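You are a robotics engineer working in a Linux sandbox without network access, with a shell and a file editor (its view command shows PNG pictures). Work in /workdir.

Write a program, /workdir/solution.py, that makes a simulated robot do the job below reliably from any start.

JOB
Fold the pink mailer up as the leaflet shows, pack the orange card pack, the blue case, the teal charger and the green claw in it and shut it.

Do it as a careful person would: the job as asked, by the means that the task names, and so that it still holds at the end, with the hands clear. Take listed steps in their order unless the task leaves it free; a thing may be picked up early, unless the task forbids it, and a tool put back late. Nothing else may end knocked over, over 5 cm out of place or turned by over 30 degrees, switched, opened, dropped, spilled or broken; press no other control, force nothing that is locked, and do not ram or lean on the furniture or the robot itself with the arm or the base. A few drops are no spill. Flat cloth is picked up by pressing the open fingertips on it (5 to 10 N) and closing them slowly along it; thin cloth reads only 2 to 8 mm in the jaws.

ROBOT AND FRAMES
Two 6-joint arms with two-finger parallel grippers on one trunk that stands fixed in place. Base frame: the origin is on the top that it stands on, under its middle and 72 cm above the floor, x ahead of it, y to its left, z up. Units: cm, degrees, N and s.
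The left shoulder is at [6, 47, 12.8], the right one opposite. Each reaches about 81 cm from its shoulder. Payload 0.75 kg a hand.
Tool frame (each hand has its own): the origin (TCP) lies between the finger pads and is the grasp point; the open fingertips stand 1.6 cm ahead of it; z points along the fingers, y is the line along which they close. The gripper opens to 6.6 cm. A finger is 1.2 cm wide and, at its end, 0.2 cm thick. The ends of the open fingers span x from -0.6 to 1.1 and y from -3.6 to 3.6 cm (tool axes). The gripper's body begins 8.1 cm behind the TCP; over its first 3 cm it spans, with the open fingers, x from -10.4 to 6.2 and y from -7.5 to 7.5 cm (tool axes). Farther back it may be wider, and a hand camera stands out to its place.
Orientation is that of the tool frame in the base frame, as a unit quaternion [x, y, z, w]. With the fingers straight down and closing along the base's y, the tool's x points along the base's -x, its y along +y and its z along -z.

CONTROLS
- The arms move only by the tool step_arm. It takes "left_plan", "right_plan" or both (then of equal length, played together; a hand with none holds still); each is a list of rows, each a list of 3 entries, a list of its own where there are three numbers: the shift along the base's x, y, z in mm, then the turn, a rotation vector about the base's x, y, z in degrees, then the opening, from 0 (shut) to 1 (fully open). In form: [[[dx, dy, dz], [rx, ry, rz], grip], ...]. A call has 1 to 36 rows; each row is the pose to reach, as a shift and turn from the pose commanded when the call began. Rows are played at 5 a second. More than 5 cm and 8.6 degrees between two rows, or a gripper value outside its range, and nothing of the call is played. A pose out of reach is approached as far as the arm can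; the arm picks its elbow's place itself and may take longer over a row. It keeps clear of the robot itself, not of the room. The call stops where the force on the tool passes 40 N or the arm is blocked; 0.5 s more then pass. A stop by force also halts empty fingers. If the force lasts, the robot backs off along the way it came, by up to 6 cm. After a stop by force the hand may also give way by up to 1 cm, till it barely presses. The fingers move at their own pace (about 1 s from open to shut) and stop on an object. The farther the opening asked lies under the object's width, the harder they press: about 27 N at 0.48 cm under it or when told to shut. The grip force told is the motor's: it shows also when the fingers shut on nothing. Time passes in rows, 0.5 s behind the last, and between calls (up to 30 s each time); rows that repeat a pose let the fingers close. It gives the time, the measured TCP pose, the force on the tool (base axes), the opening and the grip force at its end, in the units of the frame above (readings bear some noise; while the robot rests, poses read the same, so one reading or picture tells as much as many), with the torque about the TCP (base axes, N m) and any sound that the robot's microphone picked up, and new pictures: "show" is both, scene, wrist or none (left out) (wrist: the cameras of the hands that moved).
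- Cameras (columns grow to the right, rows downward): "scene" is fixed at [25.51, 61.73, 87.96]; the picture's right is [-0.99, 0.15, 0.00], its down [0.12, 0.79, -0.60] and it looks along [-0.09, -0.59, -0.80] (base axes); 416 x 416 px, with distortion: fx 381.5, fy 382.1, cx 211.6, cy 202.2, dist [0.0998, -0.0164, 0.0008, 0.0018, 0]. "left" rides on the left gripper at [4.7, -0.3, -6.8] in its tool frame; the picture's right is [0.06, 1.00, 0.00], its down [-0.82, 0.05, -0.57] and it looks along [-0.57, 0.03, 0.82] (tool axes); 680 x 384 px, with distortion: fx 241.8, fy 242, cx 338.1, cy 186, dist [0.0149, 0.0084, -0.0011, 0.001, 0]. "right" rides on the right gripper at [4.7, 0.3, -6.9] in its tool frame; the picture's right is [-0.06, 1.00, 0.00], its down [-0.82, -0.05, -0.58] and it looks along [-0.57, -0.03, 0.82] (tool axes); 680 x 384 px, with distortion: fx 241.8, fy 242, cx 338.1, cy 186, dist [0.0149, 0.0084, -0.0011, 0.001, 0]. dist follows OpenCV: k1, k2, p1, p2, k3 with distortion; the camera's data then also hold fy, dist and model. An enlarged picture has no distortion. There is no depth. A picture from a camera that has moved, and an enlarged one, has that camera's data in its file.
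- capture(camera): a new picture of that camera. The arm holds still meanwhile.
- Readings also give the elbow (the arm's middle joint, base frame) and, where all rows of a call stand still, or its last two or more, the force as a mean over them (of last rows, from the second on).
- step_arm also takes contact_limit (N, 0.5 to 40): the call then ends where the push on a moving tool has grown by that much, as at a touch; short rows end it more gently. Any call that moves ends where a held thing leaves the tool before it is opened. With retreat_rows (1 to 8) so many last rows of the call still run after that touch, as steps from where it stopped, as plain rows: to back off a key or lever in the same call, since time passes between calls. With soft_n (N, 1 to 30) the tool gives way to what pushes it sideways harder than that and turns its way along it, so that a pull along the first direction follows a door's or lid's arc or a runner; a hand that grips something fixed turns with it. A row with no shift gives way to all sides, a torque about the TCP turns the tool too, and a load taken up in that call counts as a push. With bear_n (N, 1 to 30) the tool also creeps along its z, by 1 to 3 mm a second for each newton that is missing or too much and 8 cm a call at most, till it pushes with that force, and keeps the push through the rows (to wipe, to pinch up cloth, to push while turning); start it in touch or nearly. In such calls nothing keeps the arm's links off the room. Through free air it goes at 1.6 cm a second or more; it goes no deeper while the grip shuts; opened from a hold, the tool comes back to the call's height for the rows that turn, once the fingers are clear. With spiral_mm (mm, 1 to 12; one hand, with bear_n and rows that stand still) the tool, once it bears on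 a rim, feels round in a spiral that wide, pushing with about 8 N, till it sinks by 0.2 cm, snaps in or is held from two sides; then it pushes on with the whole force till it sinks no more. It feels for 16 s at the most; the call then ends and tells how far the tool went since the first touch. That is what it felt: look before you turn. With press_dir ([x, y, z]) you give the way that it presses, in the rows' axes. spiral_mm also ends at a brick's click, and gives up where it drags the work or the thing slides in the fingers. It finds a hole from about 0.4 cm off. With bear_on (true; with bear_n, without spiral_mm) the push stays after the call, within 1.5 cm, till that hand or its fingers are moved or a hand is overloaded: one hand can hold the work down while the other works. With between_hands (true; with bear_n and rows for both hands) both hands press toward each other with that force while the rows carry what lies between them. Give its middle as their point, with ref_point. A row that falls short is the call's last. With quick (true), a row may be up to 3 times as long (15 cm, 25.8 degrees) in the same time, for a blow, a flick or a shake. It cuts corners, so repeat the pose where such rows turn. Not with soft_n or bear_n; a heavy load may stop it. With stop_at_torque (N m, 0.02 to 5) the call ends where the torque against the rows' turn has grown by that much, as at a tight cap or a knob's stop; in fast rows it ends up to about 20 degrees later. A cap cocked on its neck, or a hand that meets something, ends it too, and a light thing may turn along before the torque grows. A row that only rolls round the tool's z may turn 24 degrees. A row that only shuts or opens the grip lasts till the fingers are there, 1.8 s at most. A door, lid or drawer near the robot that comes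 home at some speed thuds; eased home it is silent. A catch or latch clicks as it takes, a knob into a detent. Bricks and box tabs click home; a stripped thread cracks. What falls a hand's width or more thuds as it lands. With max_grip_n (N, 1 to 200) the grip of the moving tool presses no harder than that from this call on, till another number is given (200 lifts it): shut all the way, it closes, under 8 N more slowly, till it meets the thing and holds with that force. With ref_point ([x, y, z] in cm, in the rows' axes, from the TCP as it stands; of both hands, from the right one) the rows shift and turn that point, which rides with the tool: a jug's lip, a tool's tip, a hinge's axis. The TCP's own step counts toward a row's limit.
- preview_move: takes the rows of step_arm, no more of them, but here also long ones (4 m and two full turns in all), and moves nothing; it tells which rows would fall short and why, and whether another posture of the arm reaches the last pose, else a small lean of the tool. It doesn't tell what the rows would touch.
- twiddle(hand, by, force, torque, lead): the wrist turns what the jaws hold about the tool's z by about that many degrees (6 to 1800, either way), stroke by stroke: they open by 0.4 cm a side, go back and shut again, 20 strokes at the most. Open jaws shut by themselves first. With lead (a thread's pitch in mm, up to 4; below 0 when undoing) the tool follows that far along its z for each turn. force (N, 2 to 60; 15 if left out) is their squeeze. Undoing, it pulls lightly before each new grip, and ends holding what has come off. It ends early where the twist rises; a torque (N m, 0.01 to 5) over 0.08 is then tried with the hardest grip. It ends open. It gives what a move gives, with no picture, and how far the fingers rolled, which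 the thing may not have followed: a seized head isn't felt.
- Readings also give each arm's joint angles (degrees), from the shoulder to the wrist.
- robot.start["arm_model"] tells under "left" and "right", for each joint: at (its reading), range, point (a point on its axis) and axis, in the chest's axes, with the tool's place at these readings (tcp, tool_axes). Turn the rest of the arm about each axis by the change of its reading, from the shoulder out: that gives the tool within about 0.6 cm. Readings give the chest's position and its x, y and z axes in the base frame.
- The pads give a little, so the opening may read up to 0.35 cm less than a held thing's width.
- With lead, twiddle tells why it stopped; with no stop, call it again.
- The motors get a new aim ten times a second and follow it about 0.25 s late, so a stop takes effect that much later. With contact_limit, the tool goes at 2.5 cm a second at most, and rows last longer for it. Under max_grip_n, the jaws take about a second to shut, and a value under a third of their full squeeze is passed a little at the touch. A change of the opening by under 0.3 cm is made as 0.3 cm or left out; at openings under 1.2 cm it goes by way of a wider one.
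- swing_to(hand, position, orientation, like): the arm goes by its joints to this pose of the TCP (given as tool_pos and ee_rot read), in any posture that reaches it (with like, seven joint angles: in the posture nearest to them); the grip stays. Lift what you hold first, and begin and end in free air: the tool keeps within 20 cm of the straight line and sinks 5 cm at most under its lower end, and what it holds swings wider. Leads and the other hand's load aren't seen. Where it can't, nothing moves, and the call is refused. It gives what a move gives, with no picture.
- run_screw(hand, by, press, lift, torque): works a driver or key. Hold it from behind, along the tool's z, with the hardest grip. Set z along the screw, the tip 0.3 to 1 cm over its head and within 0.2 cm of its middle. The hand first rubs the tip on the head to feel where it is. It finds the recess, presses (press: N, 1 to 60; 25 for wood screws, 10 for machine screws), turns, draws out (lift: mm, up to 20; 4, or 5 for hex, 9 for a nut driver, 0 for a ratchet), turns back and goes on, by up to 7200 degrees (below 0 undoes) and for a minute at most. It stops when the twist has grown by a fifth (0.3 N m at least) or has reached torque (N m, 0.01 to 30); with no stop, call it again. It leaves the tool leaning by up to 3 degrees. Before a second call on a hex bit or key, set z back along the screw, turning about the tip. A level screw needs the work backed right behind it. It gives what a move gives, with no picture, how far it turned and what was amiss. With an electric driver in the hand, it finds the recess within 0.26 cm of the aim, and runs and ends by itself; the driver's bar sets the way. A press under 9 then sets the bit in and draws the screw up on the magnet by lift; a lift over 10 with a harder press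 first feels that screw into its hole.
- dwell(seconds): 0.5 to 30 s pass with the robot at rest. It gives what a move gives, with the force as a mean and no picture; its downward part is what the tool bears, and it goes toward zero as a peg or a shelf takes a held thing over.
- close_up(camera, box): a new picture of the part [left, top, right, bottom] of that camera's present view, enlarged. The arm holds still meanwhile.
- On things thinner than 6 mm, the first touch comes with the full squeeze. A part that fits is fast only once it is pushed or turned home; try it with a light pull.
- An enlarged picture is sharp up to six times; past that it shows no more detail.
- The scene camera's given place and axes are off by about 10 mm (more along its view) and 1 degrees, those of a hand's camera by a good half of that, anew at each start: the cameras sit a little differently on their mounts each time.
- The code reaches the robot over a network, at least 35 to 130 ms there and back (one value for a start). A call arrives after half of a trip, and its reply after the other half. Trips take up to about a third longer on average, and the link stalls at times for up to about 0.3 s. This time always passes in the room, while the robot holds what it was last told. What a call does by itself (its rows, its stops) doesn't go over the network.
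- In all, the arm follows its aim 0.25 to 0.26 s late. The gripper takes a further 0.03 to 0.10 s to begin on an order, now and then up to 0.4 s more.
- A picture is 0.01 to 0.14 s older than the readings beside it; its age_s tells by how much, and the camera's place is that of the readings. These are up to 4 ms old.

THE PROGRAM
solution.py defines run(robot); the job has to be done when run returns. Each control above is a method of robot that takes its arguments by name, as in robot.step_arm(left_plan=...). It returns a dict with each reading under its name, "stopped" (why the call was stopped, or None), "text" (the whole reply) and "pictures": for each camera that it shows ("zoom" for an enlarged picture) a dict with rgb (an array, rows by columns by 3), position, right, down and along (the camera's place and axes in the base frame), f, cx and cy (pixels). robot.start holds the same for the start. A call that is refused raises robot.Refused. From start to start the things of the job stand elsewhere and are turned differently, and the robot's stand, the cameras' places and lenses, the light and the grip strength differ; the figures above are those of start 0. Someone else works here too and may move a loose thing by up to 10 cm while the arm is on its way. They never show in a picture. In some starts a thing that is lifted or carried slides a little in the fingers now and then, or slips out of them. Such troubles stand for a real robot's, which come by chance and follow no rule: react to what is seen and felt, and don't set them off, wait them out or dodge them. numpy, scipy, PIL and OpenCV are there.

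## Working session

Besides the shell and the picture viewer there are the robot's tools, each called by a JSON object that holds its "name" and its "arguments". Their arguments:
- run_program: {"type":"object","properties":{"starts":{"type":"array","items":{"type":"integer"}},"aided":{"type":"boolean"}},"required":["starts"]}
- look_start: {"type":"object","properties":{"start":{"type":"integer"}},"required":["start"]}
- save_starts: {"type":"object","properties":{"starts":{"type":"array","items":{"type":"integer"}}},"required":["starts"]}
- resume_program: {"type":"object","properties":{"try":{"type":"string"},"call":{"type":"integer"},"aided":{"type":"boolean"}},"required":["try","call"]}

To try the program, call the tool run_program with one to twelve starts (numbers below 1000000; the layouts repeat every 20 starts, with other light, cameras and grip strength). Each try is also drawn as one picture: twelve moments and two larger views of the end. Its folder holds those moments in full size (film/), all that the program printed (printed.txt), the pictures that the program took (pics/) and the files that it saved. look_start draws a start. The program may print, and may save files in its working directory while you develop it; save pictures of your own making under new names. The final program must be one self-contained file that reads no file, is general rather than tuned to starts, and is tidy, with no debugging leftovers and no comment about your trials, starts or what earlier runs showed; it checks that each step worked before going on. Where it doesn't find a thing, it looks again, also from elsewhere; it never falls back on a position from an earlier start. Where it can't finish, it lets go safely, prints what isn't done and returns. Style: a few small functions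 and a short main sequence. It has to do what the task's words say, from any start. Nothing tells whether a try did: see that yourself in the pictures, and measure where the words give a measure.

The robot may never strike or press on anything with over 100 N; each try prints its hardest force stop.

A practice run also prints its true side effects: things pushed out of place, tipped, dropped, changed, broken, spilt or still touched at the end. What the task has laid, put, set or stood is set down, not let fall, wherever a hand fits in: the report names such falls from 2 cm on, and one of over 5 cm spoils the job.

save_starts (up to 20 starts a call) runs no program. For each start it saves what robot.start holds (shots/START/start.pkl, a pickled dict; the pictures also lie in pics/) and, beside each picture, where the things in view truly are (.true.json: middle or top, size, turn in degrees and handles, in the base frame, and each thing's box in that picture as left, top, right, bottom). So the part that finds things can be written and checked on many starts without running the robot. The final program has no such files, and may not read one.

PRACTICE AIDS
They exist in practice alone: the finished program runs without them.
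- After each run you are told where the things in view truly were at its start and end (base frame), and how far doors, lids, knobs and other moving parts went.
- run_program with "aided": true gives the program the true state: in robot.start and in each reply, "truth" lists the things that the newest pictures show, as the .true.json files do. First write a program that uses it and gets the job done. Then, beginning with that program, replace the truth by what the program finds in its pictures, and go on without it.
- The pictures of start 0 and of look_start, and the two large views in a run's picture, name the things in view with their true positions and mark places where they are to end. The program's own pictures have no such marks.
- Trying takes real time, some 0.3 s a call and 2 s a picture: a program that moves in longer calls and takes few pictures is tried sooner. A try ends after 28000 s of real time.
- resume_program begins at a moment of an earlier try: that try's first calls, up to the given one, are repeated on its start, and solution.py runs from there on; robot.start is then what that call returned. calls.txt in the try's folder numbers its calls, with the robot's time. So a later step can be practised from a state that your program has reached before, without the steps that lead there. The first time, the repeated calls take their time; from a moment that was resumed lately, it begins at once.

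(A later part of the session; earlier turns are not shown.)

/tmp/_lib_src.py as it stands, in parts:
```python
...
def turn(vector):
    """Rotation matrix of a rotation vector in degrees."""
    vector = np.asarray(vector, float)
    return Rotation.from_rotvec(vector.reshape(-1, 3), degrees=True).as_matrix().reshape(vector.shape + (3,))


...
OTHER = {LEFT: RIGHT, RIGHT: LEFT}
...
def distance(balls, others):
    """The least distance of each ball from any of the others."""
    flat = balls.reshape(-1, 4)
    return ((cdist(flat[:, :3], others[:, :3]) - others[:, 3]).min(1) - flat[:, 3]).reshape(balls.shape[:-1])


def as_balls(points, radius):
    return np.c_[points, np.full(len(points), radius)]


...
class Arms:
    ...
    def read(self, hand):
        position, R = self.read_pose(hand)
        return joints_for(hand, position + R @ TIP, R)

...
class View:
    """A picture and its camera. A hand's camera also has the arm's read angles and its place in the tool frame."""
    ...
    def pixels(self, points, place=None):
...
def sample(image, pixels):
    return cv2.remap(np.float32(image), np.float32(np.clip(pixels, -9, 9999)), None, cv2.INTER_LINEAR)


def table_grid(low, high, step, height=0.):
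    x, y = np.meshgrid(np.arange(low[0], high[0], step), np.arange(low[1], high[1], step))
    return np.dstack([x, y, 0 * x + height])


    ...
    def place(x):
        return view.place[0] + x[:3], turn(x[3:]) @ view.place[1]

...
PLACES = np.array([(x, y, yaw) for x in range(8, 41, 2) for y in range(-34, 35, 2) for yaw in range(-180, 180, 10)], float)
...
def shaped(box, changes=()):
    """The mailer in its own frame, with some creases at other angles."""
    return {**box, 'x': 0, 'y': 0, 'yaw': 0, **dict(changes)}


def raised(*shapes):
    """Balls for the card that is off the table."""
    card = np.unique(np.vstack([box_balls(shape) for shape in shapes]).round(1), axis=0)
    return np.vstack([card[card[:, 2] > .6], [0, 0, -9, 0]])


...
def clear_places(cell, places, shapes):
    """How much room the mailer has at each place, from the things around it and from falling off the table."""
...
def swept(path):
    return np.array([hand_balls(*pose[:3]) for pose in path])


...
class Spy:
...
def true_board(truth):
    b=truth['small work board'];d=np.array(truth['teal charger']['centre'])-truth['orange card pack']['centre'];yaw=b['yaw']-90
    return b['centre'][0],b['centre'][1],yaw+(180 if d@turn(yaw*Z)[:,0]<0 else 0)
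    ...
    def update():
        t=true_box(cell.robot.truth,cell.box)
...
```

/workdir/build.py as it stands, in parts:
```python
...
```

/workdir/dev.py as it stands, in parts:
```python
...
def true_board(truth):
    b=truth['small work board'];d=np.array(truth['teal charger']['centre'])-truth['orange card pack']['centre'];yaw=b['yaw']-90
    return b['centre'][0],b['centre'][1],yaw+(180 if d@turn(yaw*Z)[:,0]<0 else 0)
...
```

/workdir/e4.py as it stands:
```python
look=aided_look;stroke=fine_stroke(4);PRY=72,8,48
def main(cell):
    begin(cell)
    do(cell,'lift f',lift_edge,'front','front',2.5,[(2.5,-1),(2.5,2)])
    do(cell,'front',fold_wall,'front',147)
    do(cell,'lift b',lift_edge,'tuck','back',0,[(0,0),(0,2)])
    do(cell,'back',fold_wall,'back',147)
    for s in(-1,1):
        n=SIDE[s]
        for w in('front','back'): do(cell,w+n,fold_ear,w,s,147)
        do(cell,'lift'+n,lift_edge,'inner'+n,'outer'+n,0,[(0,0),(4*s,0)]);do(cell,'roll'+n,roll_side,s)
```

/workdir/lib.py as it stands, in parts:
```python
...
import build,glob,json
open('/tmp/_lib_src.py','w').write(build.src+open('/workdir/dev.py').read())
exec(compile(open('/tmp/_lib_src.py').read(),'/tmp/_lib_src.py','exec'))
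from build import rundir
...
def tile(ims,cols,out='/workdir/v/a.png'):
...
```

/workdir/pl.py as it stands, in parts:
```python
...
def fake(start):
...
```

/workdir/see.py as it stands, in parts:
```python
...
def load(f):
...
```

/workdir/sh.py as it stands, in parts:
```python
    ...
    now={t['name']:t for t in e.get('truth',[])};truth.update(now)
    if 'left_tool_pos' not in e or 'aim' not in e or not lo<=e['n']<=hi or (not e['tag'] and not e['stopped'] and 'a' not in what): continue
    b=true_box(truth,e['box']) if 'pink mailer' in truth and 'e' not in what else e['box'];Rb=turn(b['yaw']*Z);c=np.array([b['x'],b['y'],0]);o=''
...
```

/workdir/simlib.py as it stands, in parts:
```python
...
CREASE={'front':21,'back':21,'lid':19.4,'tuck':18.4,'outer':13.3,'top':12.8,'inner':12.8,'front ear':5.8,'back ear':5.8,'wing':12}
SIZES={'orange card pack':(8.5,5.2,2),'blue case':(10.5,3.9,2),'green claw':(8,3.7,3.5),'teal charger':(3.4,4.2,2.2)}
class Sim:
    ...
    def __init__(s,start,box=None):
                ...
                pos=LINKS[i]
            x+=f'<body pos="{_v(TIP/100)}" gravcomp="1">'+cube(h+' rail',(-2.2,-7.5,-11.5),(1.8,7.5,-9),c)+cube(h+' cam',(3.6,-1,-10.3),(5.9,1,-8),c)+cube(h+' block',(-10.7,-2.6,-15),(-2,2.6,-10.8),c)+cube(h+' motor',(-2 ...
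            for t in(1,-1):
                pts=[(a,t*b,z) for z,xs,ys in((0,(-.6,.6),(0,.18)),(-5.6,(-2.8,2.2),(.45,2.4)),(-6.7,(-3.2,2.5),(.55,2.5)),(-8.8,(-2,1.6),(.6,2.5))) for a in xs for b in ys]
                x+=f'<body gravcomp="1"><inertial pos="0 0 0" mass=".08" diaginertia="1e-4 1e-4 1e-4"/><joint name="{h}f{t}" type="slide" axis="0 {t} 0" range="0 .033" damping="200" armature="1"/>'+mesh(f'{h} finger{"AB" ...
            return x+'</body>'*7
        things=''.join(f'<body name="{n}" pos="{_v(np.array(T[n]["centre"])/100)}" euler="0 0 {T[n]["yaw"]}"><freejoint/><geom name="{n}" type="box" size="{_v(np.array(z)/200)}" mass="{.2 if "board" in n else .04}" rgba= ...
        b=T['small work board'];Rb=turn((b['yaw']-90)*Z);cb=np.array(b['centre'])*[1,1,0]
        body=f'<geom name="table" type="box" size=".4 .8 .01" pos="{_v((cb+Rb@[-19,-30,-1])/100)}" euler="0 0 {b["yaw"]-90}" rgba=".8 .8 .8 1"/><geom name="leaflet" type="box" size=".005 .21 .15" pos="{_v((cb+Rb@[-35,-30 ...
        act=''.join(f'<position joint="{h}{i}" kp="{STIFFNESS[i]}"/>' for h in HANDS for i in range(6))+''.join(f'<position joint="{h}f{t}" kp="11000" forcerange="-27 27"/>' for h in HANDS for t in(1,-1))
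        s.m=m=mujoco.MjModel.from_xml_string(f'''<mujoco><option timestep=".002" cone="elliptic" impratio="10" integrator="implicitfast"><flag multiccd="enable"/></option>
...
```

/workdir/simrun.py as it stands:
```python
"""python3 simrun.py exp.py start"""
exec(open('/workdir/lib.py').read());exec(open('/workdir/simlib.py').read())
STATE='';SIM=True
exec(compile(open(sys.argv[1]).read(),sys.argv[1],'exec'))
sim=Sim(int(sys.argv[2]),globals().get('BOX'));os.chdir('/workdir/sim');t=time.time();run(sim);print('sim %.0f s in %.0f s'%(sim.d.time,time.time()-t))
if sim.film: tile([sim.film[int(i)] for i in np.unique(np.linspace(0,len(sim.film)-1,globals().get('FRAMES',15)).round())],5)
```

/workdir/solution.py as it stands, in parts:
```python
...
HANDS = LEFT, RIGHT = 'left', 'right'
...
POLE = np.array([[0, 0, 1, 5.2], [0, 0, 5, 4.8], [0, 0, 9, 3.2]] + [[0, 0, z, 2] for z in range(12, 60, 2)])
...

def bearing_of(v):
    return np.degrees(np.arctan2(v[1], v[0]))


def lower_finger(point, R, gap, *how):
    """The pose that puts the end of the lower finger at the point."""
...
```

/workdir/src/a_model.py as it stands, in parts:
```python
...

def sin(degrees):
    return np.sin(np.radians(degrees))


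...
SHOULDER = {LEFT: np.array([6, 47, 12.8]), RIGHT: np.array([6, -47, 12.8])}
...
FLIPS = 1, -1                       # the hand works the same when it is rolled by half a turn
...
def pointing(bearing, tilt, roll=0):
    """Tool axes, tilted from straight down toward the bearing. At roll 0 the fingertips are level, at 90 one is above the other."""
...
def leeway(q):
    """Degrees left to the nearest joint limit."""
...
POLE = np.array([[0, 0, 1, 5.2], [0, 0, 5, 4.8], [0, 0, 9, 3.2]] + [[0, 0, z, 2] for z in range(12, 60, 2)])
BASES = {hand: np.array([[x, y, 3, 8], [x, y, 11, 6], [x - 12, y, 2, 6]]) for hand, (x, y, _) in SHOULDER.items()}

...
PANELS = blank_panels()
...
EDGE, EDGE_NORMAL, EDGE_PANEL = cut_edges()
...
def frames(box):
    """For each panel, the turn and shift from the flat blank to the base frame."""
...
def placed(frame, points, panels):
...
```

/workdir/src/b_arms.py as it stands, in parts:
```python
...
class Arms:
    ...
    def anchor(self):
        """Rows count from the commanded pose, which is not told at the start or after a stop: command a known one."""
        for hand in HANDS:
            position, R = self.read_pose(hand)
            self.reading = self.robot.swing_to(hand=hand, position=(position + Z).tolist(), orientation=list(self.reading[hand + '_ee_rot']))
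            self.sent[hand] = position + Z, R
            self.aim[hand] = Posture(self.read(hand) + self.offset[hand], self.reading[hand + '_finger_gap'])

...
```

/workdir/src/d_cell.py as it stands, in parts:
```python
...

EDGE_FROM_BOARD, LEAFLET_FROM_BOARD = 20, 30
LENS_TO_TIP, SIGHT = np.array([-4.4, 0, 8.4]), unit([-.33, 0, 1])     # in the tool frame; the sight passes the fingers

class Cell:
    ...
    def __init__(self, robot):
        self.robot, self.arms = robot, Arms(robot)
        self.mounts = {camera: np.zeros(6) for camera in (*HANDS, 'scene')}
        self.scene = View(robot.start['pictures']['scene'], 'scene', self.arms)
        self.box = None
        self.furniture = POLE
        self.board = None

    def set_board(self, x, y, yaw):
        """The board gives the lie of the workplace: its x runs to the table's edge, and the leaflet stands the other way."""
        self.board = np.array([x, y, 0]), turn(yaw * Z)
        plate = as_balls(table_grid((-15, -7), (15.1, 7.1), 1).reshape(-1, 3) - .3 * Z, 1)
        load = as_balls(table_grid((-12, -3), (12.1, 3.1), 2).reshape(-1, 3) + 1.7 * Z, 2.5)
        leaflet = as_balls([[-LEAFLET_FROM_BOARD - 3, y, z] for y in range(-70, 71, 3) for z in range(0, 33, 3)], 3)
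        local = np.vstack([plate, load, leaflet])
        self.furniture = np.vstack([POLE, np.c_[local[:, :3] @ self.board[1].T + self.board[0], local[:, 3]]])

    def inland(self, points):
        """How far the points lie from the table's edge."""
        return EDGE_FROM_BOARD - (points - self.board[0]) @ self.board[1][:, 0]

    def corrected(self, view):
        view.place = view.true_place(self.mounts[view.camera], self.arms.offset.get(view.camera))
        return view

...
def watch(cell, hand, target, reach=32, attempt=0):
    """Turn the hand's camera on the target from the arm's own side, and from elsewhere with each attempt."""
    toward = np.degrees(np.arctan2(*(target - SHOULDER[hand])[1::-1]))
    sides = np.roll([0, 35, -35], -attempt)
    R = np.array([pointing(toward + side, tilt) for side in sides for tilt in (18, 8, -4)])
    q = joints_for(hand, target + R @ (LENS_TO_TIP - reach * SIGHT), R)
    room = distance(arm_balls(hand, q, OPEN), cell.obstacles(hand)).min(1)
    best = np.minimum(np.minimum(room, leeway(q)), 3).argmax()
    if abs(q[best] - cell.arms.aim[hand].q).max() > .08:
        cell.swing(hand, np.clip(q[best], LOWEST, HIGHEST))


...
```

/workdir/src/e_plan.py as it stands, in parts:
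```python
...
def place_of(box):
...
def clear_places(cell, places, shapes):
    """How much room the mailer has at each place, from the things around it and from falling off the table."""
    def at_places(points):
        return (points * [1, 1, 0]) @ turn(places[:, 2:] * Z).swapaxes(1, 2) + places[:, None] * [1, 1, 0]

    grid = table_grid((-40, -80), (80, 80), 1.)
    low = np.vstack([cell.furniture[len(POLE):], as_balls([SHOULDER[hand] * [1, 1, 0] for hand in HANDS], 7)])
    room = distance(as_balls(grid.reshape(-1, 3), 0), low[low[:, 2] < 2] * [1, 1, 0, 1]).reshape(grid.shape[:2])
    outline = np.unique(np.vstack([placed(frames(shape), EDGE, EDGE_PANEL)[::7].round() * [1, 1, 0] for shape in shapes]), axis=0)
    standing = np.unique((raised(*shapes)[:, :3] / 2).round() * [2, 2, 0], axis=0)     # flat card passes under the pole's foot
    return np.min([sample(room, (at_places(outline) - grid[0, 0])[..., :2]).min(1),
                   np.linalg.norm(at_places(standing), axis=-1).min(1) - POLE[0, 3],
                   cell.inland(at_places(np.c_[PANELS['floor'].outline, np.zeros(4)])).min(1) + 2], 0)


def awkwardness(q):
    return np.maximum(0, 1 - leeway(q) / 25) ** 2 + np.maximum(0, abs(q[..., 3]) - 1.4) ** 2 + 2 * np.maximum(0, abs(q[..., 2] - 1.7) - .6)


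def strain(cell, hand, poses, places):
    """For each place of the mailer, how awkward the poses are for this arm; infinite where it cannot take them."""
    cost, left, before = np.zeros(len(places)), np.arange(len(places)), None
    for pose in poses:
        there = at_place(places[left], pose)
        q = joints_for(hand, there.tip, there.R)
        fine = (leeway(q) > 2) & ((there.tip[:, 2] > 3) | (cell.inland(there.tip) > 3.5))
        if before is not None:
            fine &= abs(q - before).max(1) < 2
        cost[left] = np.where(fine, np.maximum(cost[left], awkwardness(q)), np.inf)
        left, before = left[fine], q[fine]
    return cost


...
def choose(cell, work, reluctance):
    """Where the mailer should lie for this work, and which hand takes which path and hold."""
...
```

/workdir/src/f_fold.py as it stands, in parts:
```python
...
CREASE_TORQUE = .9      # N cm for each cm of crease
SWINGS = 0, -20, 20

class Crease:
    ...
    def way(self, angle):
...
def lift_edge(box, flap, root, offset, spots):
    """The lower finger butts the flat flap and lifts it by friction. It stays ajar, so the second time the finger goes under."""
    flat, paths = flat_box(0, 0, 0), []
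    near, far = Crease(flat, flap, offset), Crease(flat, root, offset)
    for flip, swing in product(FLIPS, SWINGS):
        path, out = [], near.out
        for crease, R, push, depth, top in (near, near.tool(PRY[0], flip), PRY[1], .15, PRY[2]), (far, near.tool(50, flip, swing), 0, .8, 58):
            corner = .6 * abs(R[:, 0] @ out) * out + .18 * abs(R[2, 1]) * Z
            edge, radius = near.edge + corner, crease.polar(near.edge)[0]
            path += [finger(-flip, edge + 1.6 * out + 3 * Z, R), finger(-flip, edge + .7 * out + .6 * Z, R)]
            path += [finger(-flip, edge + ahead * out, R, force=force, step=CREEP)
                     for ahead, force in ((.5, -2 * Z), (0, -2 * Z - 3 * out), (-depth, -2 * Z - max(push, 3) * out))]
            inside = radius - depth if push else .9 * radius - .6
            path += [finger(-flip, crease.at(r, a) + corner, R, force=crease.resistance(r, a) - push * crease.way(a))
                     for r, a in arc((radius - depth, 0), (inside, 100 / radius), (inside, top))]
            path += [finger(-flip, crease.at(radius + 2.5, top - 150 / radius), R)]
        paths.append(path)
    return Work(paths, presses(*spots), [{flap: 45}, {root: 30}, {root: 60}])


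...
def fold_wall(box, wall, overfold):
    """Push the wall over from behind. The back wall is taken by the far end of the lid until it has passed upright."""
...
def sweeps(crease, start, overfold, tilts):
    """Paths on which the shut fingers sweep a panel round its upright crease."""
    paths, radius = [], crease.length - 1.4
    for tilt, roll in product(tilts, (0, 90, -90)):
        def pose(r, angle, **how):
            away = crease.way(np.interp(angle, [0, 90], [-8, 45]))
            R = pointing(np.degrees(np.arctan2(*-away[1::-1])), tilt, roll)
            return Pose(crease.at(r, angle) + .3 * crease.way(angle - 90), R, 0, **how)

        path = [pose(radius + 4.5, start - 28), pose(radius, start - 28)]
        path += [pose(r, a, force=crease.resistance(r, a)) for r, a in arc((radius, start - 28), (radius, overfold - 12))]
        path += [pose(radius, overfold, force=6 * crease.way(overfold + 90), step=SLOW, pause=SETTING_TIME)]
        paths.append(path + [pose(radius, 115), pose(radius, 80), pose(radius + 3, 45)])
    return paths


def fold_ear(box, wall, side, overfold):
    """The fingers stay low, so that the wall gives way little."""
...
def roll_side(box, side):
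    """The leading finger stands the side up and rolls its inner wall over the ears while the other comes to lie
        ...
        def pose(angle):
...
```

```bash
cd /workdir && python3 - <<'E'
p='src/e_plan.py';s=open(p).read()
s=s.replace("fine = (leeway(q) > 2) & ((there.tip[:, 2] > 3) | (cell.inland(there.tip) > 3.5))","fine = (leeway(q) > 2) & ((pose.force[2] > -1.9 or pose.tip[2] > 3) | (cell.inland(there.tip) > 3.5))")
open(p,'w').write(s)
p='src/f_fold.py';s=open(p).read()
s=s.replace('''    for flip, swing in product(FLIPS, SWINGS):
        def tool(angle):
            return crease.tool(np.interp(angle, [100, 130], [48, 65]), flip, swing)
''','''    for roll, swing in product(ROLLS, (0, -25, 25, -50, 50)):
        def tool(angle):
            return pointing(bearing_of(-crease.out) + swing, np.interp(angle, [100, 130], [40, 25]) + abs(swing) / 5, roll)
''').replace("SWINGS = 0, -20, 20","SWINGS, ROLLS = (0, -20, 20), (0, -90, 90)").replace("product(tilts, (0, 90, -90))","product(tilts, ROLLS)")
s=s.replace('''            away = crease.way(np.interp(angle, [0, 90], [-8, 45]))
            R = pointing(np.degrees(np.arctan2(*-away[1::-1])), tilt, roll)
''','''            R = pointing(bearing_of(-crease.way(np.interp(angle, [0, 90], [-8, 45]))), tilt, roll)
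''')
open(p,'w').write(s)
p='src/d_cell.py';s=open(p).read()
s=s.replace("np.degrees(np.arctan2(*(target - SHOULDER[hand])[1::-1]))","bearing_of(target - SHOULDER[hand])")
open(p,'w').write(s)
p='src/a_model.py';s=open(p).read()
s=s.replace('''def sin(''','''def bearing_of(v):
    return np.degrees(np.arctan2(v[1], v[0]))


def sin(''')
open(p,'w').write(s)
E
cat > t1.py <<'E'
exec(open('pl.py').read())
steps=[('lf',lambda b:lift_edge(b,'front','front',2.5,[(2.5,-1),(2.5,2)]),dict(front=25)),('F',lambda b:fold_wall(b,'front',147),dict(front=88)),
('lb',lambda b:lift_edge(b,'tuck','back',0,[(0,0),(0,2)]),dict(back=15,tuck=17)),('B',lambda b:fold_wall(b,'back',147),dict(back=88))]
for s,n in (-1,'-'),(1,'+'):
    steps+=[(w[0]+'e'+n,lambda b,w=w,s=s:fold_ear(b,w,s,147),{w+' ear'+n:88}) for w in('front','back')]
for s,n in (-1,'-'),(1,'+'):
    steps+=[('l'+n,lambda b,n=n,s=s:lift_edge(b,'inner'+n,'outer'+n,0,[(0,0),(-4*s,0)]),{'outer'+n:22,'top'+n:17}),('R'+n,lambda b,s=s:roll_side(b,s),{'outer'+n:90,'top'+n:90,'inner'+n:90})]
for st in map(int,sys.argv[1:]):
    c=fake(st);o=f'{st}: {place_of(c.box).round()}'
    for name,f,res in steps:
        try: p=choose(c,f(c.box),.4)
        except Failed: o+=f' {name}:FAIL';c.box.update(res);continue
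        o+=f' {name}:{p.worker[0]}{strain(c,p.worker,p.path,p.place[None])[0]:.1f}'+('' if (p.place==place_of(c.box)).all() else str(p.place.round().astype(int)).replace('  ',' '))
        c.box.update(res);c.box.update(zip(('x','y','yaw'),p.place))
    print(o)
E
(python3 t1.py 0 1 2 3 4 5 6 7 8 9 > /tmp/a.txt &  python3 t1.py 10 11 12 13 14 15 16 17 18 19 > /tmp/b.txt; wait); cat /tmp/a.txt /tmp/b.txt
```

```text
0: [19. -2. 53.] lf:r0.0[24 -6 53] F:r0.0 lb:l0.0[ 24 -14 -7] B:l0.0[ 24 -8 -57] fe-:l0.3[ 24  -8 -117] be-:r0.0[ 22 -12 -217] fe+:r0.1[ 26 -2 -57] be+:r0.4 l-:l0.0[ 26 -10 -57] R-:l0.0[ 24 -14 -127] l+:r0.0[ 28 -8 -77] R+:r0.0[ 24  4 -37]
1: [ 22. -15.  46.] lf:FAIL F:FAIL lb:FAIL B:FAIL fe-:FAIL be-:FAIL fe+:FAIL be+:FAIL l-:FAIL R-:FAIL l+:FAIL R+:FAIL
2: [ 19.  -8. 117.] lf:l0.0[ 20 -8 147] F:l0.0 lb:r0.0[ 12 -10 217] B:l1.0[ 22 -12 297] fe-:l0.4[ 14 -12 237] be-:r0.0[ 20 -12 147] fe+:r0.0[ 20 -6 317] be+:r0.4 l-:l0.0[ 24 -10 267] R-:l0.0[ 18 -14 227] l+:r0.0[ 22 -4 287] R+:r0.1[ 20  0 317]
3: [ 18.  -8. 113.] lf:r0.0[ 20 -14 103] F:r0.0 lb:l0.0[ 16 -24 -27] B:FAIL fe-:l0.4[ 12 -12 -127] be-:r0.0[ 20 -12 -207] fe+:r0.0[ 18 -8 -37] be+:r0.1[ 18 -10 -37] l-:l0.0[ 24 -12 -87] R-:l0.0[ 18 -12 -137] l+:r0.0[ 20 -6 -67] R+:r0.1[ 20  0 -47]
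4: [ 17. -26.  48.] lf:FAIL F:FAIL lb:FAIL B:FAIL fe-:FAIL be-:FAIL fe+:FAIL be+:FAIL l-:FAIL R-:FAIL l+:FAIL R+:FAIL
5: [ 18. -19.  64.] lf:FAIL F:FAIL lb:FAIL B:FAIL fe-:FAIL be-:FAIL fe+:FAIL be+:FAIL l-:FAIL R-:FAIL l+:FAIL R+:FAIL
6: [ 20. -19.   7.] lf:FAIL F:FAIL lb:FAIL B:FAIL fe-:FAIL be-:FAIL fe+:FAIL be+:FAIL l-:FAIL R-:FAIL l+:FAIL R+:FAIL
7: [ 24. -21.  74.] lf:FAIL F:FAIL lb:FAIL B:FAIL fe-:FAIL be-:FAIL fe+:FAIL be+:FAIL l-:FAIL R-:FAIL l+:FAIL R+:FAIL
8: [ 23.  -2. 111.] lf:l0.0[ 24 -2 111] F:l0.0 lb:r0.0[ 24  4 191] B:l0.2[ 24 -8 301] fe-:l0.2[ 18 -6 231] be-:r0.0[ 24 -12 141] fe+:r0.1[ 22 -4 311] be+:r0.2 l-:l0.5 R-:l0.0[ 24 -12 231] l+:r0.0[ 28 -8 281] R+:r0.0[ 24  4 321]
9: [ 14. -24.  58.] lf:FAIL F:FAIL lb:FAIL B:FAIL fe-:FAIL be-:FAIL fe+:FAIL be+:FAIL l-:FAIL R-:FAIL l+:FAIL R+:FAIL
10: [ 20.  -2. 107.] lf:l0.2[ 24 -2 107] F:l0.0 lb:r0.0[ 24  8 187] B:l0.0[ 26 -12 307] fe-:l0.2[ 20 -8 237] be-:r0.0[ 22 -12 147] fe+:r0.1[ 24 -2 307] be+:r0.4 l-:l0.0[ 26 -8 307] R-:l0.5 l+:r0.0[ 22 -8 307] R+:r0.2
11: [ 22. -18.  71.] lf:FAIL F:FAIL lb:FAIL B:FAIL fe-:FAIL be-:FAIL fe+:FAIL be+:FAIL l-:FAIL R-:FAIL l+:FAIL R+:FAIL
12: [28. -4. 85.] lf:r0.0[ 26 -10 65] F:r0.0 lb:l0.0[ 26 -14 -5] B:l0.0[ 24 -10 -55] fe-:l0.3[ 18  -8 -125] be-:r0.0[ 22 -12 -215] fe+:r0.1[ 26 -4 -55] be+:r0.3 l-:l0.1[ 26 -8 -55] R-:l0.0[ 26 -14 -125] l+:r0.0[ 30 -8 -85] R+:r0.0[ 24  4 -45]
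13: [ 24. -19.  50.] lf:FAIL F:FAIL lb:FAIL B:FAIL fe-:FAIL be-:FAIL fe+:FAIL be+:FAIL l-:FAIL R-:FAIL l+:FAIL R+:FAIL
14: [ 14. -19.  49.] lf:FAIL F:FAIL lb:FAIL B:FAIL fe-:FAIL be-:FAIL fe+:FAIL be+:FAIL l-:FAIL R-:FAIL l+:FAIL R+:FAIL
15: [24. -5. 83.] lf:r0.0[24 -6 63] F:r0.0 lb:l0.0[ 24 -14 -7] B:l0.0[ 24 -8 -57] fe-:l0.3[ 24  -8 -117] be-:r0.0[ 22 -12 -217] fe+:r0.1[ 26 -2 -57] be+:r0.4 l-:l0.0[ 26 -10 -57] R-:l0.0[ 24 -14 -127] l+:r0.0[ 28 -8 -77] R+:r0.0[ 24  4 -37]
16: [ 15. -21.  37.] lf:FAIL F:FAIL lb:FAIL B:FAIL fe-:FAIL be-:FAIL fe+:FAIL be+:FAIL l-:FAIL R-:FAIL l+:FAIL R+:FAIL
17: [ 19. -20.  31.] lf:FAIL F:FAIL lb:FAIL B:FAIL fe-:FAIL be-:FAIL fe+:FAIL be+:FAIL l-:FAIL R-:FAIL l+:FAIL R+:FAIL
18: [ 24. -20.  20.] lf:FAIL F:FAIL lb:FAIL B:FAIL fe-:FAIL be-:FAIL fe+:FAIL be+:FAIL l-:FAIL R-:FAIL l+:FAIL R+:FAIL
19: [ 13. -28.  59.] lf:FAIL F:FAIL lb:FAIL B:FAIL fe-:FAIL be-:FAIL fe+:FAIL be+:FAIL l-:FAIL R-:FAIL l+:FAIL R+:FAIL
```

```bash
cd /workdir && cat > t2.py <<'E'
exec(open('pl.py').read())
ims=[]
for st in (0,3,1,5,7,19):
    c=fake(st);S=pickle.load(open(f'shots/{st}/start.pkl','rb'));v=View(S['pictures']['scene'],'scene',None)
    g=table_grid((-45,-75),(75,65),.35);im=sample(v.rgb,v.pixels(g))[...,::-1];im=np.clip(im*200/np.percentile(im,97),0,255).astype('u1').copy()
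    P=lambda p:(int((p[0]+45)/.35),int((p[1]+75)/.35))
    for b in c.furniture[::3]: cv2.circle(im,P(b),1,(0,0,255),-1)
    im[abs(c.inland(g))<.2]=(0,255,0)
    for h in HANDS: cv2.circle(im,P(SHOULDER[h]),4,(255,255,0),-1)
    im=im[::-1].copy();cv2.putText(im,str(st),(3,15),0,.6,(0,255,255),2);ims.append(im)
    print(st,np.round(true_board(c.T)),c.T['small work board']['yaw'],[(k[:4],np.round(c.T[k]['centre'][:2]).tolist(),round(c.T[k]['yaw'])) for k in('orange card pack','blue case','green claw','teal charger')])
tile(ims,3)
E
python3 t2.py
```

```text
0 [19. 32.  0.] 90.0 [('oran', [8.0, 32.0], 94), ('blue', [16.0, 33.0], 84), ('gree', [24.0, 32.0], 98), ('teal', [31.0, 33.0], 170)]
3 [14. 28.  0.] 90.0 [('oran', [2.0, 28.0], 94), ('blue', [11.0, 28.0], 84), ('gree', [18.0, 27.0], 98), ('teal', [26.0, 28.0], 170)]
1 [ 44.  10. -45.] 45.0 [('oran', [35.0, 18.0], 49), ('blue', [42.0, 12.0], 39), ('gree', [46.0, 6.0], 53), ('teal', [52.0, 1.0], 125)]
5 [ 40.   5. -47.] 43.0 [('oran', [32.0, 14.0], 47), ('blue', [39.0, 7.0], 37), ('gree', [43.0, 2.0], 51), ('teal', [48.0, -3.0], 123)]
7 [ 44.   9. -42.] 48.0 [('oran', [35.0, 16.0], 52), ('blue', [42.0, 11.0], 42), ('gree', [47.0, 5.0], 56), ('teal', [53.0, 1.0], 128)]
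19 [ 21.  14. -44.] 46.0 [('oran', [13.0, 22.0], 50), ('blue', [19.0, 16.0], 40), ('gree', [24.0, 10.0], 54), ('teal', [30.0, 6.0], 126)]
```

View /workdir/v/a.png

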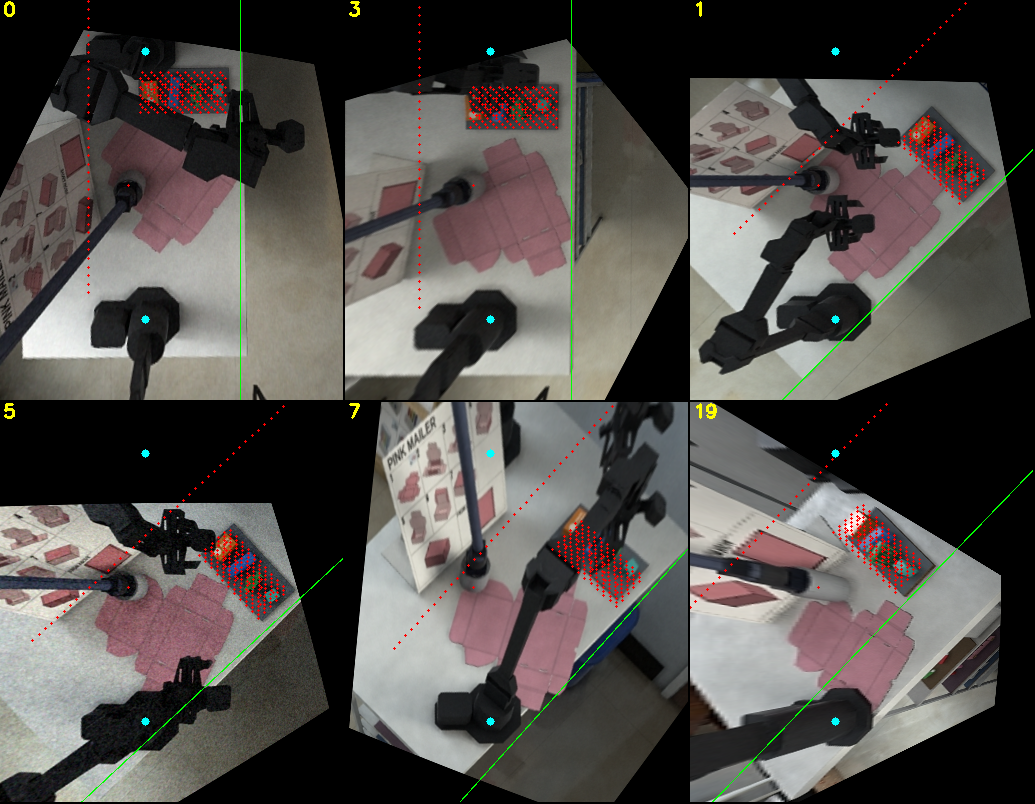

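```bash
cd /workdir && cat > t2.py <<'E'
exec(open('pl.py').read())
ims=[]
for st in (1,4,6,7,9,11,13,14,16,17,18,19):
    S=pickle.load(open(f'shots/{st}/start.pkl','rb'));im=S['pictures']['scene']['rgb'][...,::-1].astype(float);im=np.clip(im*220/np.percentile(im,97),0,255).astype('u1')
    im=cv2.resize(im,None,fx=.8,fy=.8,interpolation=cv2.INTER_AREA);cv2.putText(im,str(st),(3,15),0,.6,(0,255,255),2);ims.append(im)
    print(st,np.round(S['pictures']['scene']['position']),np.round(S['left_tool_pos']),np.round(S['right_tool_pos']),np.round(true_board(fake(st).T)))
print(list(fake(1).T))
tile(ims,4)
E
python3 t2.py
```

```text
1 [ 96.   1. 120.] [34. 11. 21.] [ 27. -11.  21.] [ 44.  10. -45.]
4 [ 48. -20. 137.] [35.  5. 21.] [ 35. -23.  21.] [ 40.   6. -45.]
6 [ 87. -17.  72.] [34.  9. 24.] [ 27. -11.  21.] [ 44.  10. -45.]
7 [ -21. -124.  123.] [34.  9. 21.] [ 30. -18.  24.] [ 44.   9. -42.]
9 [ 47. -19. 136.] [35.  2. 20.] [ 30. -19.  30.] [ 40.   6. -45.]
11 [69. 22. 86.] [34. 10. 21.] [ 30. -19.  27.] [ 44.   8. -45.]
13 [80. 18. 83.] [33. 13. 21.] [ 27. -11.  21.] [ 44.  10. -45.]
14 [-10. -55.  86.] [35.  7. 21.] [ 31. -17.  26.] [ 40.   6. -45.]
16 [92. -4. 63.] [34.  8. 21.] [ 39. -24.  21.] [ 40.   6. -45.]
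17 [ 96. -20.  61.] [33. 13. 23.] [ 30. -19.  26.] [ 43.   9. -46.]
18 [ 37.  -7. 103.] [34.  9. 24.] [ 32. -15.  21.] [ 42.  12. -35.]
19 [ 99. -20.  31.] [34.  8. 21.] [ 40. -32.  26.] [ 21.  14. -44.]
['pink mailer', 'orange card pack', 'pink mailer inside', 'blue case', 'teal charger', 'green claw', 'pink mailer right outer wall', 'small work board', 'pink mailer right wall top', 'pink mailer right front ear', 'pink mailer front wall', 'pink mailer right inner wall', 'pink mailer right back ear', 'pink mailer back wall', 'pink mailer right lid wing', 'pink mailer left outer wall']
```

View /workdir/v/a.png

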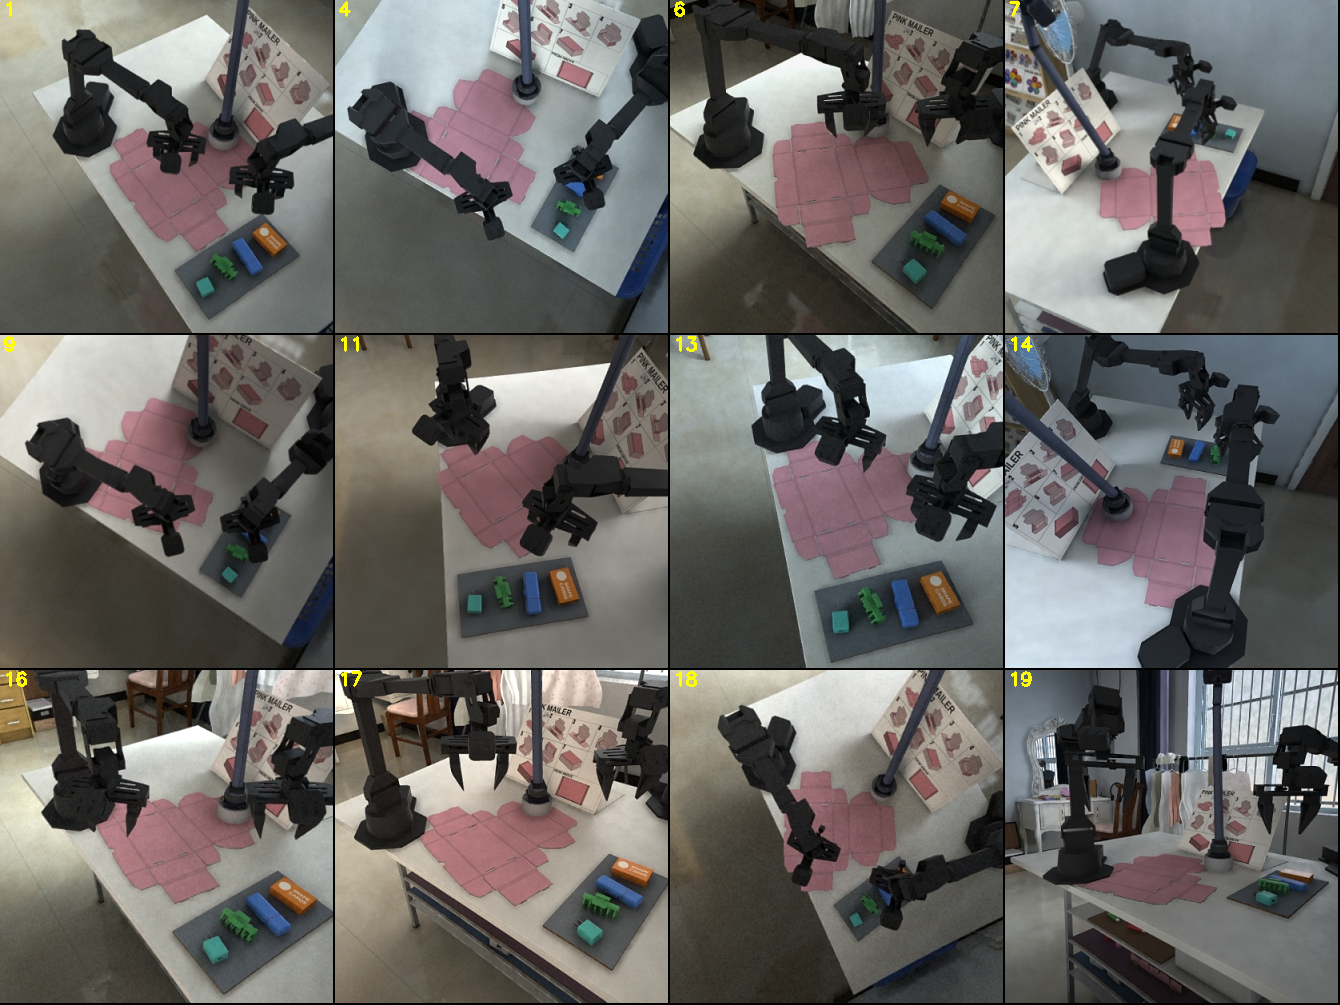

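```bash
cd /workdir && python3 - <<'E'
p='src/d_cell.py';s=open(p).read()
a=s.index('    def set_board');b=s.index('    def corrected')
s=s[:a]+'''    def set_board(self, x, y, yaw):
        """The board lies square to the table's edge, and the table reaches past everything that stands on it."""
        middle, R = np.array([x, y, 0]), turn(yaw * Z)
        plate = as_balls(table_grid((-15, -7), (15.1, 7.1), 1).reshape(-1, 3) @ R.T + middle - .3 * Z, 1)
        load = as_balls(table_grid((-12, -3), (12.1, 3.1), 2).reshape(-1, 3) @ R.T + middle + 1.7 * Z, 2.5)
        self.furniture = np.vstack([POLE, BEHIND, plate, load])
        outward = R[:, 0] * np.sign(R[0, 0])
        self.edge = outward, (np.vstack([plate[:, :3], *SHOULDER.values()]) @ outward).max() + 5

    def inland(self, points):
        """How far the points lie from the table's edge."""
        return self.edge[1] - points @ self.edge[0]

'''+s[b:]
s=s.replace("EDGE_FROM_BOARD, LEAFLET_FROM_BOARD = 20, 30\n","BEHIND = as_balls([[min(0, .4 * y - 8), y, z] for y in range(-33, 28, 3) for z in range(0, 31, 3)], 3)    # the leaflet's ground\n")
s=s.replace("""        self.furniture = POLE
        self.board = None""","""        self.furniture = np.vstack([POLE, BEHIND])
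        self.edge = None""")
open(p,'w').write(s)
p='simlib.py';s=open(p).read()
a=s.index('<geom name="leaflet"');b=s.index('<geom name="pole" ')
s=s[:a]+s[b:]
s=s.replace("cb+Rb@[-19,-30,-1]","cb+Rb@[-19+19*(start%20==19),-30,-1]")
open(p,'w').write(s)
E
(python3 t1.py 1 2 3 4 5 6 7 > /tmp/a.txt &  python3 t1.py 9 13 14 16 18 19 > /tmp/b.txt; wait); cat /tmp/a.txt /tmp/b.txt
```

```text
9: [ 14. -24.  58.] lf:r0.0[ 24 -20 98] F:r0.0 lb:l0.2[ 14 -28 -22] B:FAIL fe-:r0.3[ 26 -12 128] be-:r0.0 fe+:r0.1[ 24 -8 -52] be+:r0.1 l-:l0.0[ 22 -22 -92] R-:r0.0[ 26 -10 -232] l+:l0.0[ 18 -20 -272] R+:r0.1[ 22  -4 -402]
13: [ 24. -19.  50.] lf:r0.1[ 22 -18 20] F:r0.0 lb:l0.0[ 16 -24 -20] B:FAIL fe-:l0.3[ 12 -10 -130] be-:r0.0[ 24 -12 -220] fe+:r0.1[ 24 -8 -50] be+:r0.1 l-:l0.0[ 20 -14 -90] R-:l0.0[ 12 -16 -140] l+:r0.0[ 22 -6 -70] R+:r0.0[ 22  2 -40]
14: [ 14. -19.  49.] lf:r0.6[ 18 -20 19] F:r0.0 lb:l0.2[ 14 -30 -11] B:FAIL fe-:r0.4[ 26 -14 129] be-:r0.0 fe+:r0.1[ 24 -8 -51] be+:r0.1 l-:l0.0[ 22 -22 -91] R-:r0.0[ 26 -10 -231] l+:l0.0[ 20 -22 -271] R+:r0.1[ 22  -4 -401]
16: [ 15. -21.  37.] lf:r0.0[ 24 -20 97] F:r0.0 lb:l0.1[ 14 -28 -23] B:FAIL fe-:r0.4[ 26 -10 127] be-:r0.0 fe+:r0.1[ 26 -10 -53] be+:r0.1 l-:l0.1[ 22 -20 -83] R-:r0.0[ 26 -10 -233] l+:l0.0[ 18 -20 -273] R+:r0.1[ 22  -4 -403]
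18: [ 24. -20.  20.] lf:r0.0 F:r0.0 lb:l0.0[ 22 -26  0] B:FAIL fe-:r0.4[ 26 -16 130] be-:r0.0 fe+:r0.1[ 24 -8 -50] be+:r0.1 l-:l0.0[ 20 -16 -90] R-:l0.0[ 14 -16 -140] l+:r0.0[ 24 -10 -70] R+:r0.0[ 22  2 -40]
19: [ 13. -28.  59.] lf:FAIL F:l0.7[ 22 -20 199] lb:FAIL B:FAIL fe-:r0.3[ 22 -16 139] be-:r0.0 fe+:r0.0[ 22 -12 -31] be+:r0.1[ 22 -14 -41] l-:l1.0[ 40  -6 -121] R-:l0.0 l+:l0.0[ 10 -26 -281] R+:r0.5[ 18 -10 -411]Traceback (most recent call last):
  File "/workdir/t1.py", line 8, in <module>
    for st in map(int,sys.argv[1:]):
                      ^^^
NameError: name 'sys' is not defined. Did you forget to import 'sys'?
```

```bash
cd /workdir && sed -i "s#^open('/tmp/_lib_src.py','w').write(build.src+open('/workdir/dev.py').read())#_src=build.src+open('/workdir/dev.py').read();open('/tmp/_lib_src.py','w').write(_src)#; s#^exec(compile(open('/tmp/_lib_src.py').read(),#exec(compile(_src,#" lib.py && cat >> pl.py <<'E'
def why(cell,work):
    shapes=[shaped(cell.box)]+[shaped(cell.box,s) for s in work.stages];card=raised(*shapes)
    holds=[h for h in work.holds if distance(swept(h[-1:])[0,0 if h[0].gap==0 else 8:],card).min()>.5]
    room=clear_places(cell,PLACES,shapes);P=PLACES[room>2];print('holds',len(holds),'of',len(work.holds))
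    Ys=range(-180,180,20);row=lambda n,m:print('%-8s'%n,*['%4d'%(m&(P[:,2]==y)).sum() for y in Ys]);print(' '*8,*['%4d'%y for y in Ys]);row('places',P[:,0]>0)
    for w in HANDS:
        c=np.isfinite(np.min([strain(cell,w,p,P) for p in work.paths],0));h=np.isfinite(np.min([strain(cell,OTHER[w],p[::3],P) for p in holds],0));row(w,c);row(' hold',h);row(' both',c&h)
E
cat > t3.py <<'E'
exec(open('pl.py').read())
for st in 3,9,19:
    c=fake(st);c.box.update(front=86,back=15,tuck=17);why(c,fold_wall(c.box,'back',147))
E
python3 t3.py
```

```text
holds 61 of 216
         -180 -160 -140 -120 -100  -80  -60  -40  -20    0   20   40   60   80  100  120  140  160
places      1    2    6    8   15   35   24   15   11    2    0    0    0    0    0    0    0    0
left        0    0    0    0    0    0   16    9    5    0    0    0    0    0    0    0    0    0
 hold       1    2    6    4   15   35   23   15   11    2    0    0    0    0    0    0    0    0
 both       0    0    0    0    0    0   15    9    5    0    0    0    0    0    0    0    0    0
right       1    2    6    8    2    0    0    0    0    0    0    0    0    0    0    0    0    0
 hold       1    0    0    3   15   35   24   15   11    0    0    0    0    0    0    0    0    0
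 both       1    0    0    3    2    0    0    0    0    0    0    0    0    0    0    0    0    0
holds 61 of 216
         -180 -160 -140 -120 -100  -80  -60  -40  -20    0   20   40   60   80  100  120  140  160
places      0    0    0    0    0    0    0    0    0    0    0    0    0    0    0    1    0    0
left        0    0    0    0    0    0    0    0    0    0    0    0    0    0    0    0    0    0
 hold       0    0    0    0    0    0    0    0    0    0    0    0    0    0    0    1    0    0
 both       0    0    0    0    0    0    0    0    0    0    0    0    0    0    0    0    0    0
right       0    0    0    0    0    0    0    0    0    0    0    0    0    0    0    1    0    0
 hold       0    0    0    0    0    0    0    0    0    0    0    0    0    0    0    1    0    0
 both       0    0    0    0    0    0    0    0    0    0    0    0    0    0    0    1    0    0
holds 61 of 216
         -180 -160 -140 -120 -100  -80  -60  -40  -20    0   20   40   60   80  100  120  140  160
places      0    1    2    0    0    0    3    3    3    0    0    0    0    0    0    0    0    0
left        0    0    0    0    0    0    0    0    3    0    0    0    0    0    0    0    0    0
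 hold       0    1    2    0    0    0    0    0    0    0    0    0    0    0    0    0    0    0
 both       0    0    0    0    0    0    0    0    0    0    0    0    0    0    0    0    0    0
right       0    1    2    0    0    0    0    0    0    0    0    0    0    0    0    0    0    0
 hold       0    0    2    0    0    0    3    3    2    0    0    0    0    0    0    0    0    0
 both       0    0    2    0    0    0    0    0    0    0    0    0    0    0    0    0    0    0
```

```bash
cd /workdir && python3 - <<'E'
p='src/e_plan.py';s=open(p).read()
a=s.index("    grid = table_grid((-40, -80)");b=s.index("def awkwardness")
s=s[:a]+'''    def room(points, things):
        grid = table_grid((-40, -80), (80, 80), 1.)
        chart = distance(as_balls(grid.reshape(-1, 3), 0), things[things[:, 2] < 4] * [1, 1, 0, 1]).reshape(grid.shape[:2])
        return sample(chart, (at_places(points) - grid[0, 0])[..., :2]).min(1)

    outline = np.unique(np.vstack([placed(frames(shape), EDGE, EDGE_PANEL)[::5].round(1) for shape in shapes]), axis=0)
    standing = np.vstack([outline[(outline[:, 2] > .6) & (outline[:, 2] < 9)], 0 * Z])     # flat card passes under the robot's feet
    return np.min([room(outline, cell.furniture[len(POLE):]) + .5, room(standing, np.vstack([POLE, *BASES.values()])) + 1,
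                   cell.inland(at_places(np.c_[PANELS['floor'].outline, np.zeros(4)])).min(1) + 4], 0)


'''+s[b:]
open(p,'w').write(s)
p='src/a_model.py';s=open(p).read()
s=s.replace("[[x, y, 3, 8], [x, y, 11, 6], [x - 12, y, 2, 6]]","[[x, y, 0, 10], [x, y, 10, 6.5], [x - 12, y, 2, 6]]")
open(p,'w').write(s)
p='src/d_cell.py';s=open(p).read()
s=s.replace("min(0, .4 * y - 8)","min(0, .55 * y - 12)")
open(p,'w').write(s)
E
sed -i "s/(0,0),(4\*s,0)/(0,0),(-4*s,0)/" e4.py
(python3 t1.py 1 3 5 9 14 18 19 > /tmp/a.txt &  python3 simrun.py e4.py 10 | grep -v plan; wait); cat /tmp/a.txt
```

```text
23 lift f > front:26 x:24 y:-2 yaw:107
43 front > front:86 x:24 y:-2 yaw:107
64 lift b > front:86 back:6 tuck:16 x:26 y:4 yaw:186
92 back > front:85 back:15 lid:84 tuck:36 x:33 y:-7 yaw:266
122 front- > front:77 lid:81 tuck:36 front ear-:89 x:28 y:-6 yaw:244
152 back- > front:77 lid:81 tuck:36 front ear-:89 x:26 y:-8 yaw:134
173 lift- > front:77 lid:81 tuck:36 outer-:20 top-:5 inner-:9 front ear-:89 x:20 y:-10 yaw:134
play:340 < move:356 < follow:372 < stroke:1120 < perform:900 Failed('force')
sim 395 s in 41 s
1: [ 22. -15.  46.] lf:r0.0 F:r0.0 lb:l0.0[ 18 -26 -14] B:FAIL fe-:l0.4[ 14 -12 -124] be-:r0.0[ 18 -12 -214] fe+:r0.0[ 26 -8 -54] be+:r0.1 l-:l0.0[ 34 -12 -54] R-:l0.0[ 14 -18 -144] l+:r0.0[ 20  -8 -154] R+:r0.0[ 26  -6 -154]
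3: [ 18.  -8. 113.] lf:l0.0[ 18 -12 133] F:l0.0 lb:r0.0[ 22  4 193] B:FAIL fe-:l0.4[ 12 -12 233] be-:r0.0[ 20 -12 153] fe+:r0.0[ 22 -6 313] be+:r0.5 l-:l0.0[ 24 -12 273] R-:l0.0[ 22 -16 233] l+:r0.0[ 22 -10 293] R+:r0.1[ 22  0 313]
5: [ 18. -19.  64.] lf:r0.0[ 18 -24 64] F:r0.0 lb:l0.1[ 20 -26  4] B:FAIL fe-:r0.4[ 28 -12 124] be-:r0.0 fe+:r0.2[ 26 -12 -56] be+:r0.1 l-:l0.0[ 18 -20 -96] R-:r0.0[ 18 -12 -216] l+:l0.0[ 14 -16 -276] R+:l0.6
9: [ 14. -24.  58.] lf:r0.0[ 18 -22 58] F:r0.0 lb:l0.0[ 16 -28 -12] B:FAIL fe-:r0.3[ 26 -12 128] be-:r0.0 fe+:r0.1[ 24 -8 -52] be+:r0.1 l-:l0.0[ 18 -20 -92] R-:r0.0[ 18 -12 -222] l+:l0.0[ 18 -20 -272] R+:r0.1[ 22  -4 -402]
14: [ 14. -19.  49.] lf:r0.0[ 20 -22 49] F:r0.0 lb:l0.0[ 18 -28 -1] B:FAIL fe-:r0.4[ 24 -8 129] be-:r0.1 fe+:r0.1[ 24 -8 -51] be+:r0.1 l-:l0.0[ 20 -22 -91] R-:r0.0[ 18 -12 -221] l+:l0.0[ 20 -22 -271] R+:l0.0[ 12 -12 -291]
18: [ 24. -20.  20.] lf:r0.0 F:r0.0 lb:l0.0[ 22 -26  0] B:FAIL fe-:l0.3[ 12 -10 -130] be-:r0.0[ 20 -12 -210] fe+:r0.1[ 22 -2 -50] be+:r0.4 l-:l0.0[ 20 -16 -90] R-:l0.0[ 14 -16 -140] l+:r0.0[ 20  -6 -150] R+:r0.0[ 26  -6 -150]
19: [ 13. -28.  59.] lf:r0.0[ 16 -24 99] F:l0.1[ 14 -20 109] lb:FAIL B:FAIL fe-:r0.3[ 22 -16 139] be-:r0.0 fe+:r0.0[ 22 -12 -31] be+:r0.1[ 22 -14 -41] l-:l0.1[ 14 -24 -91] R-:l0.1[ 34 -12 -131] l+:l0.1[ 14 -24 -271] R+:r0.2[ 20  -8 -401]
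```

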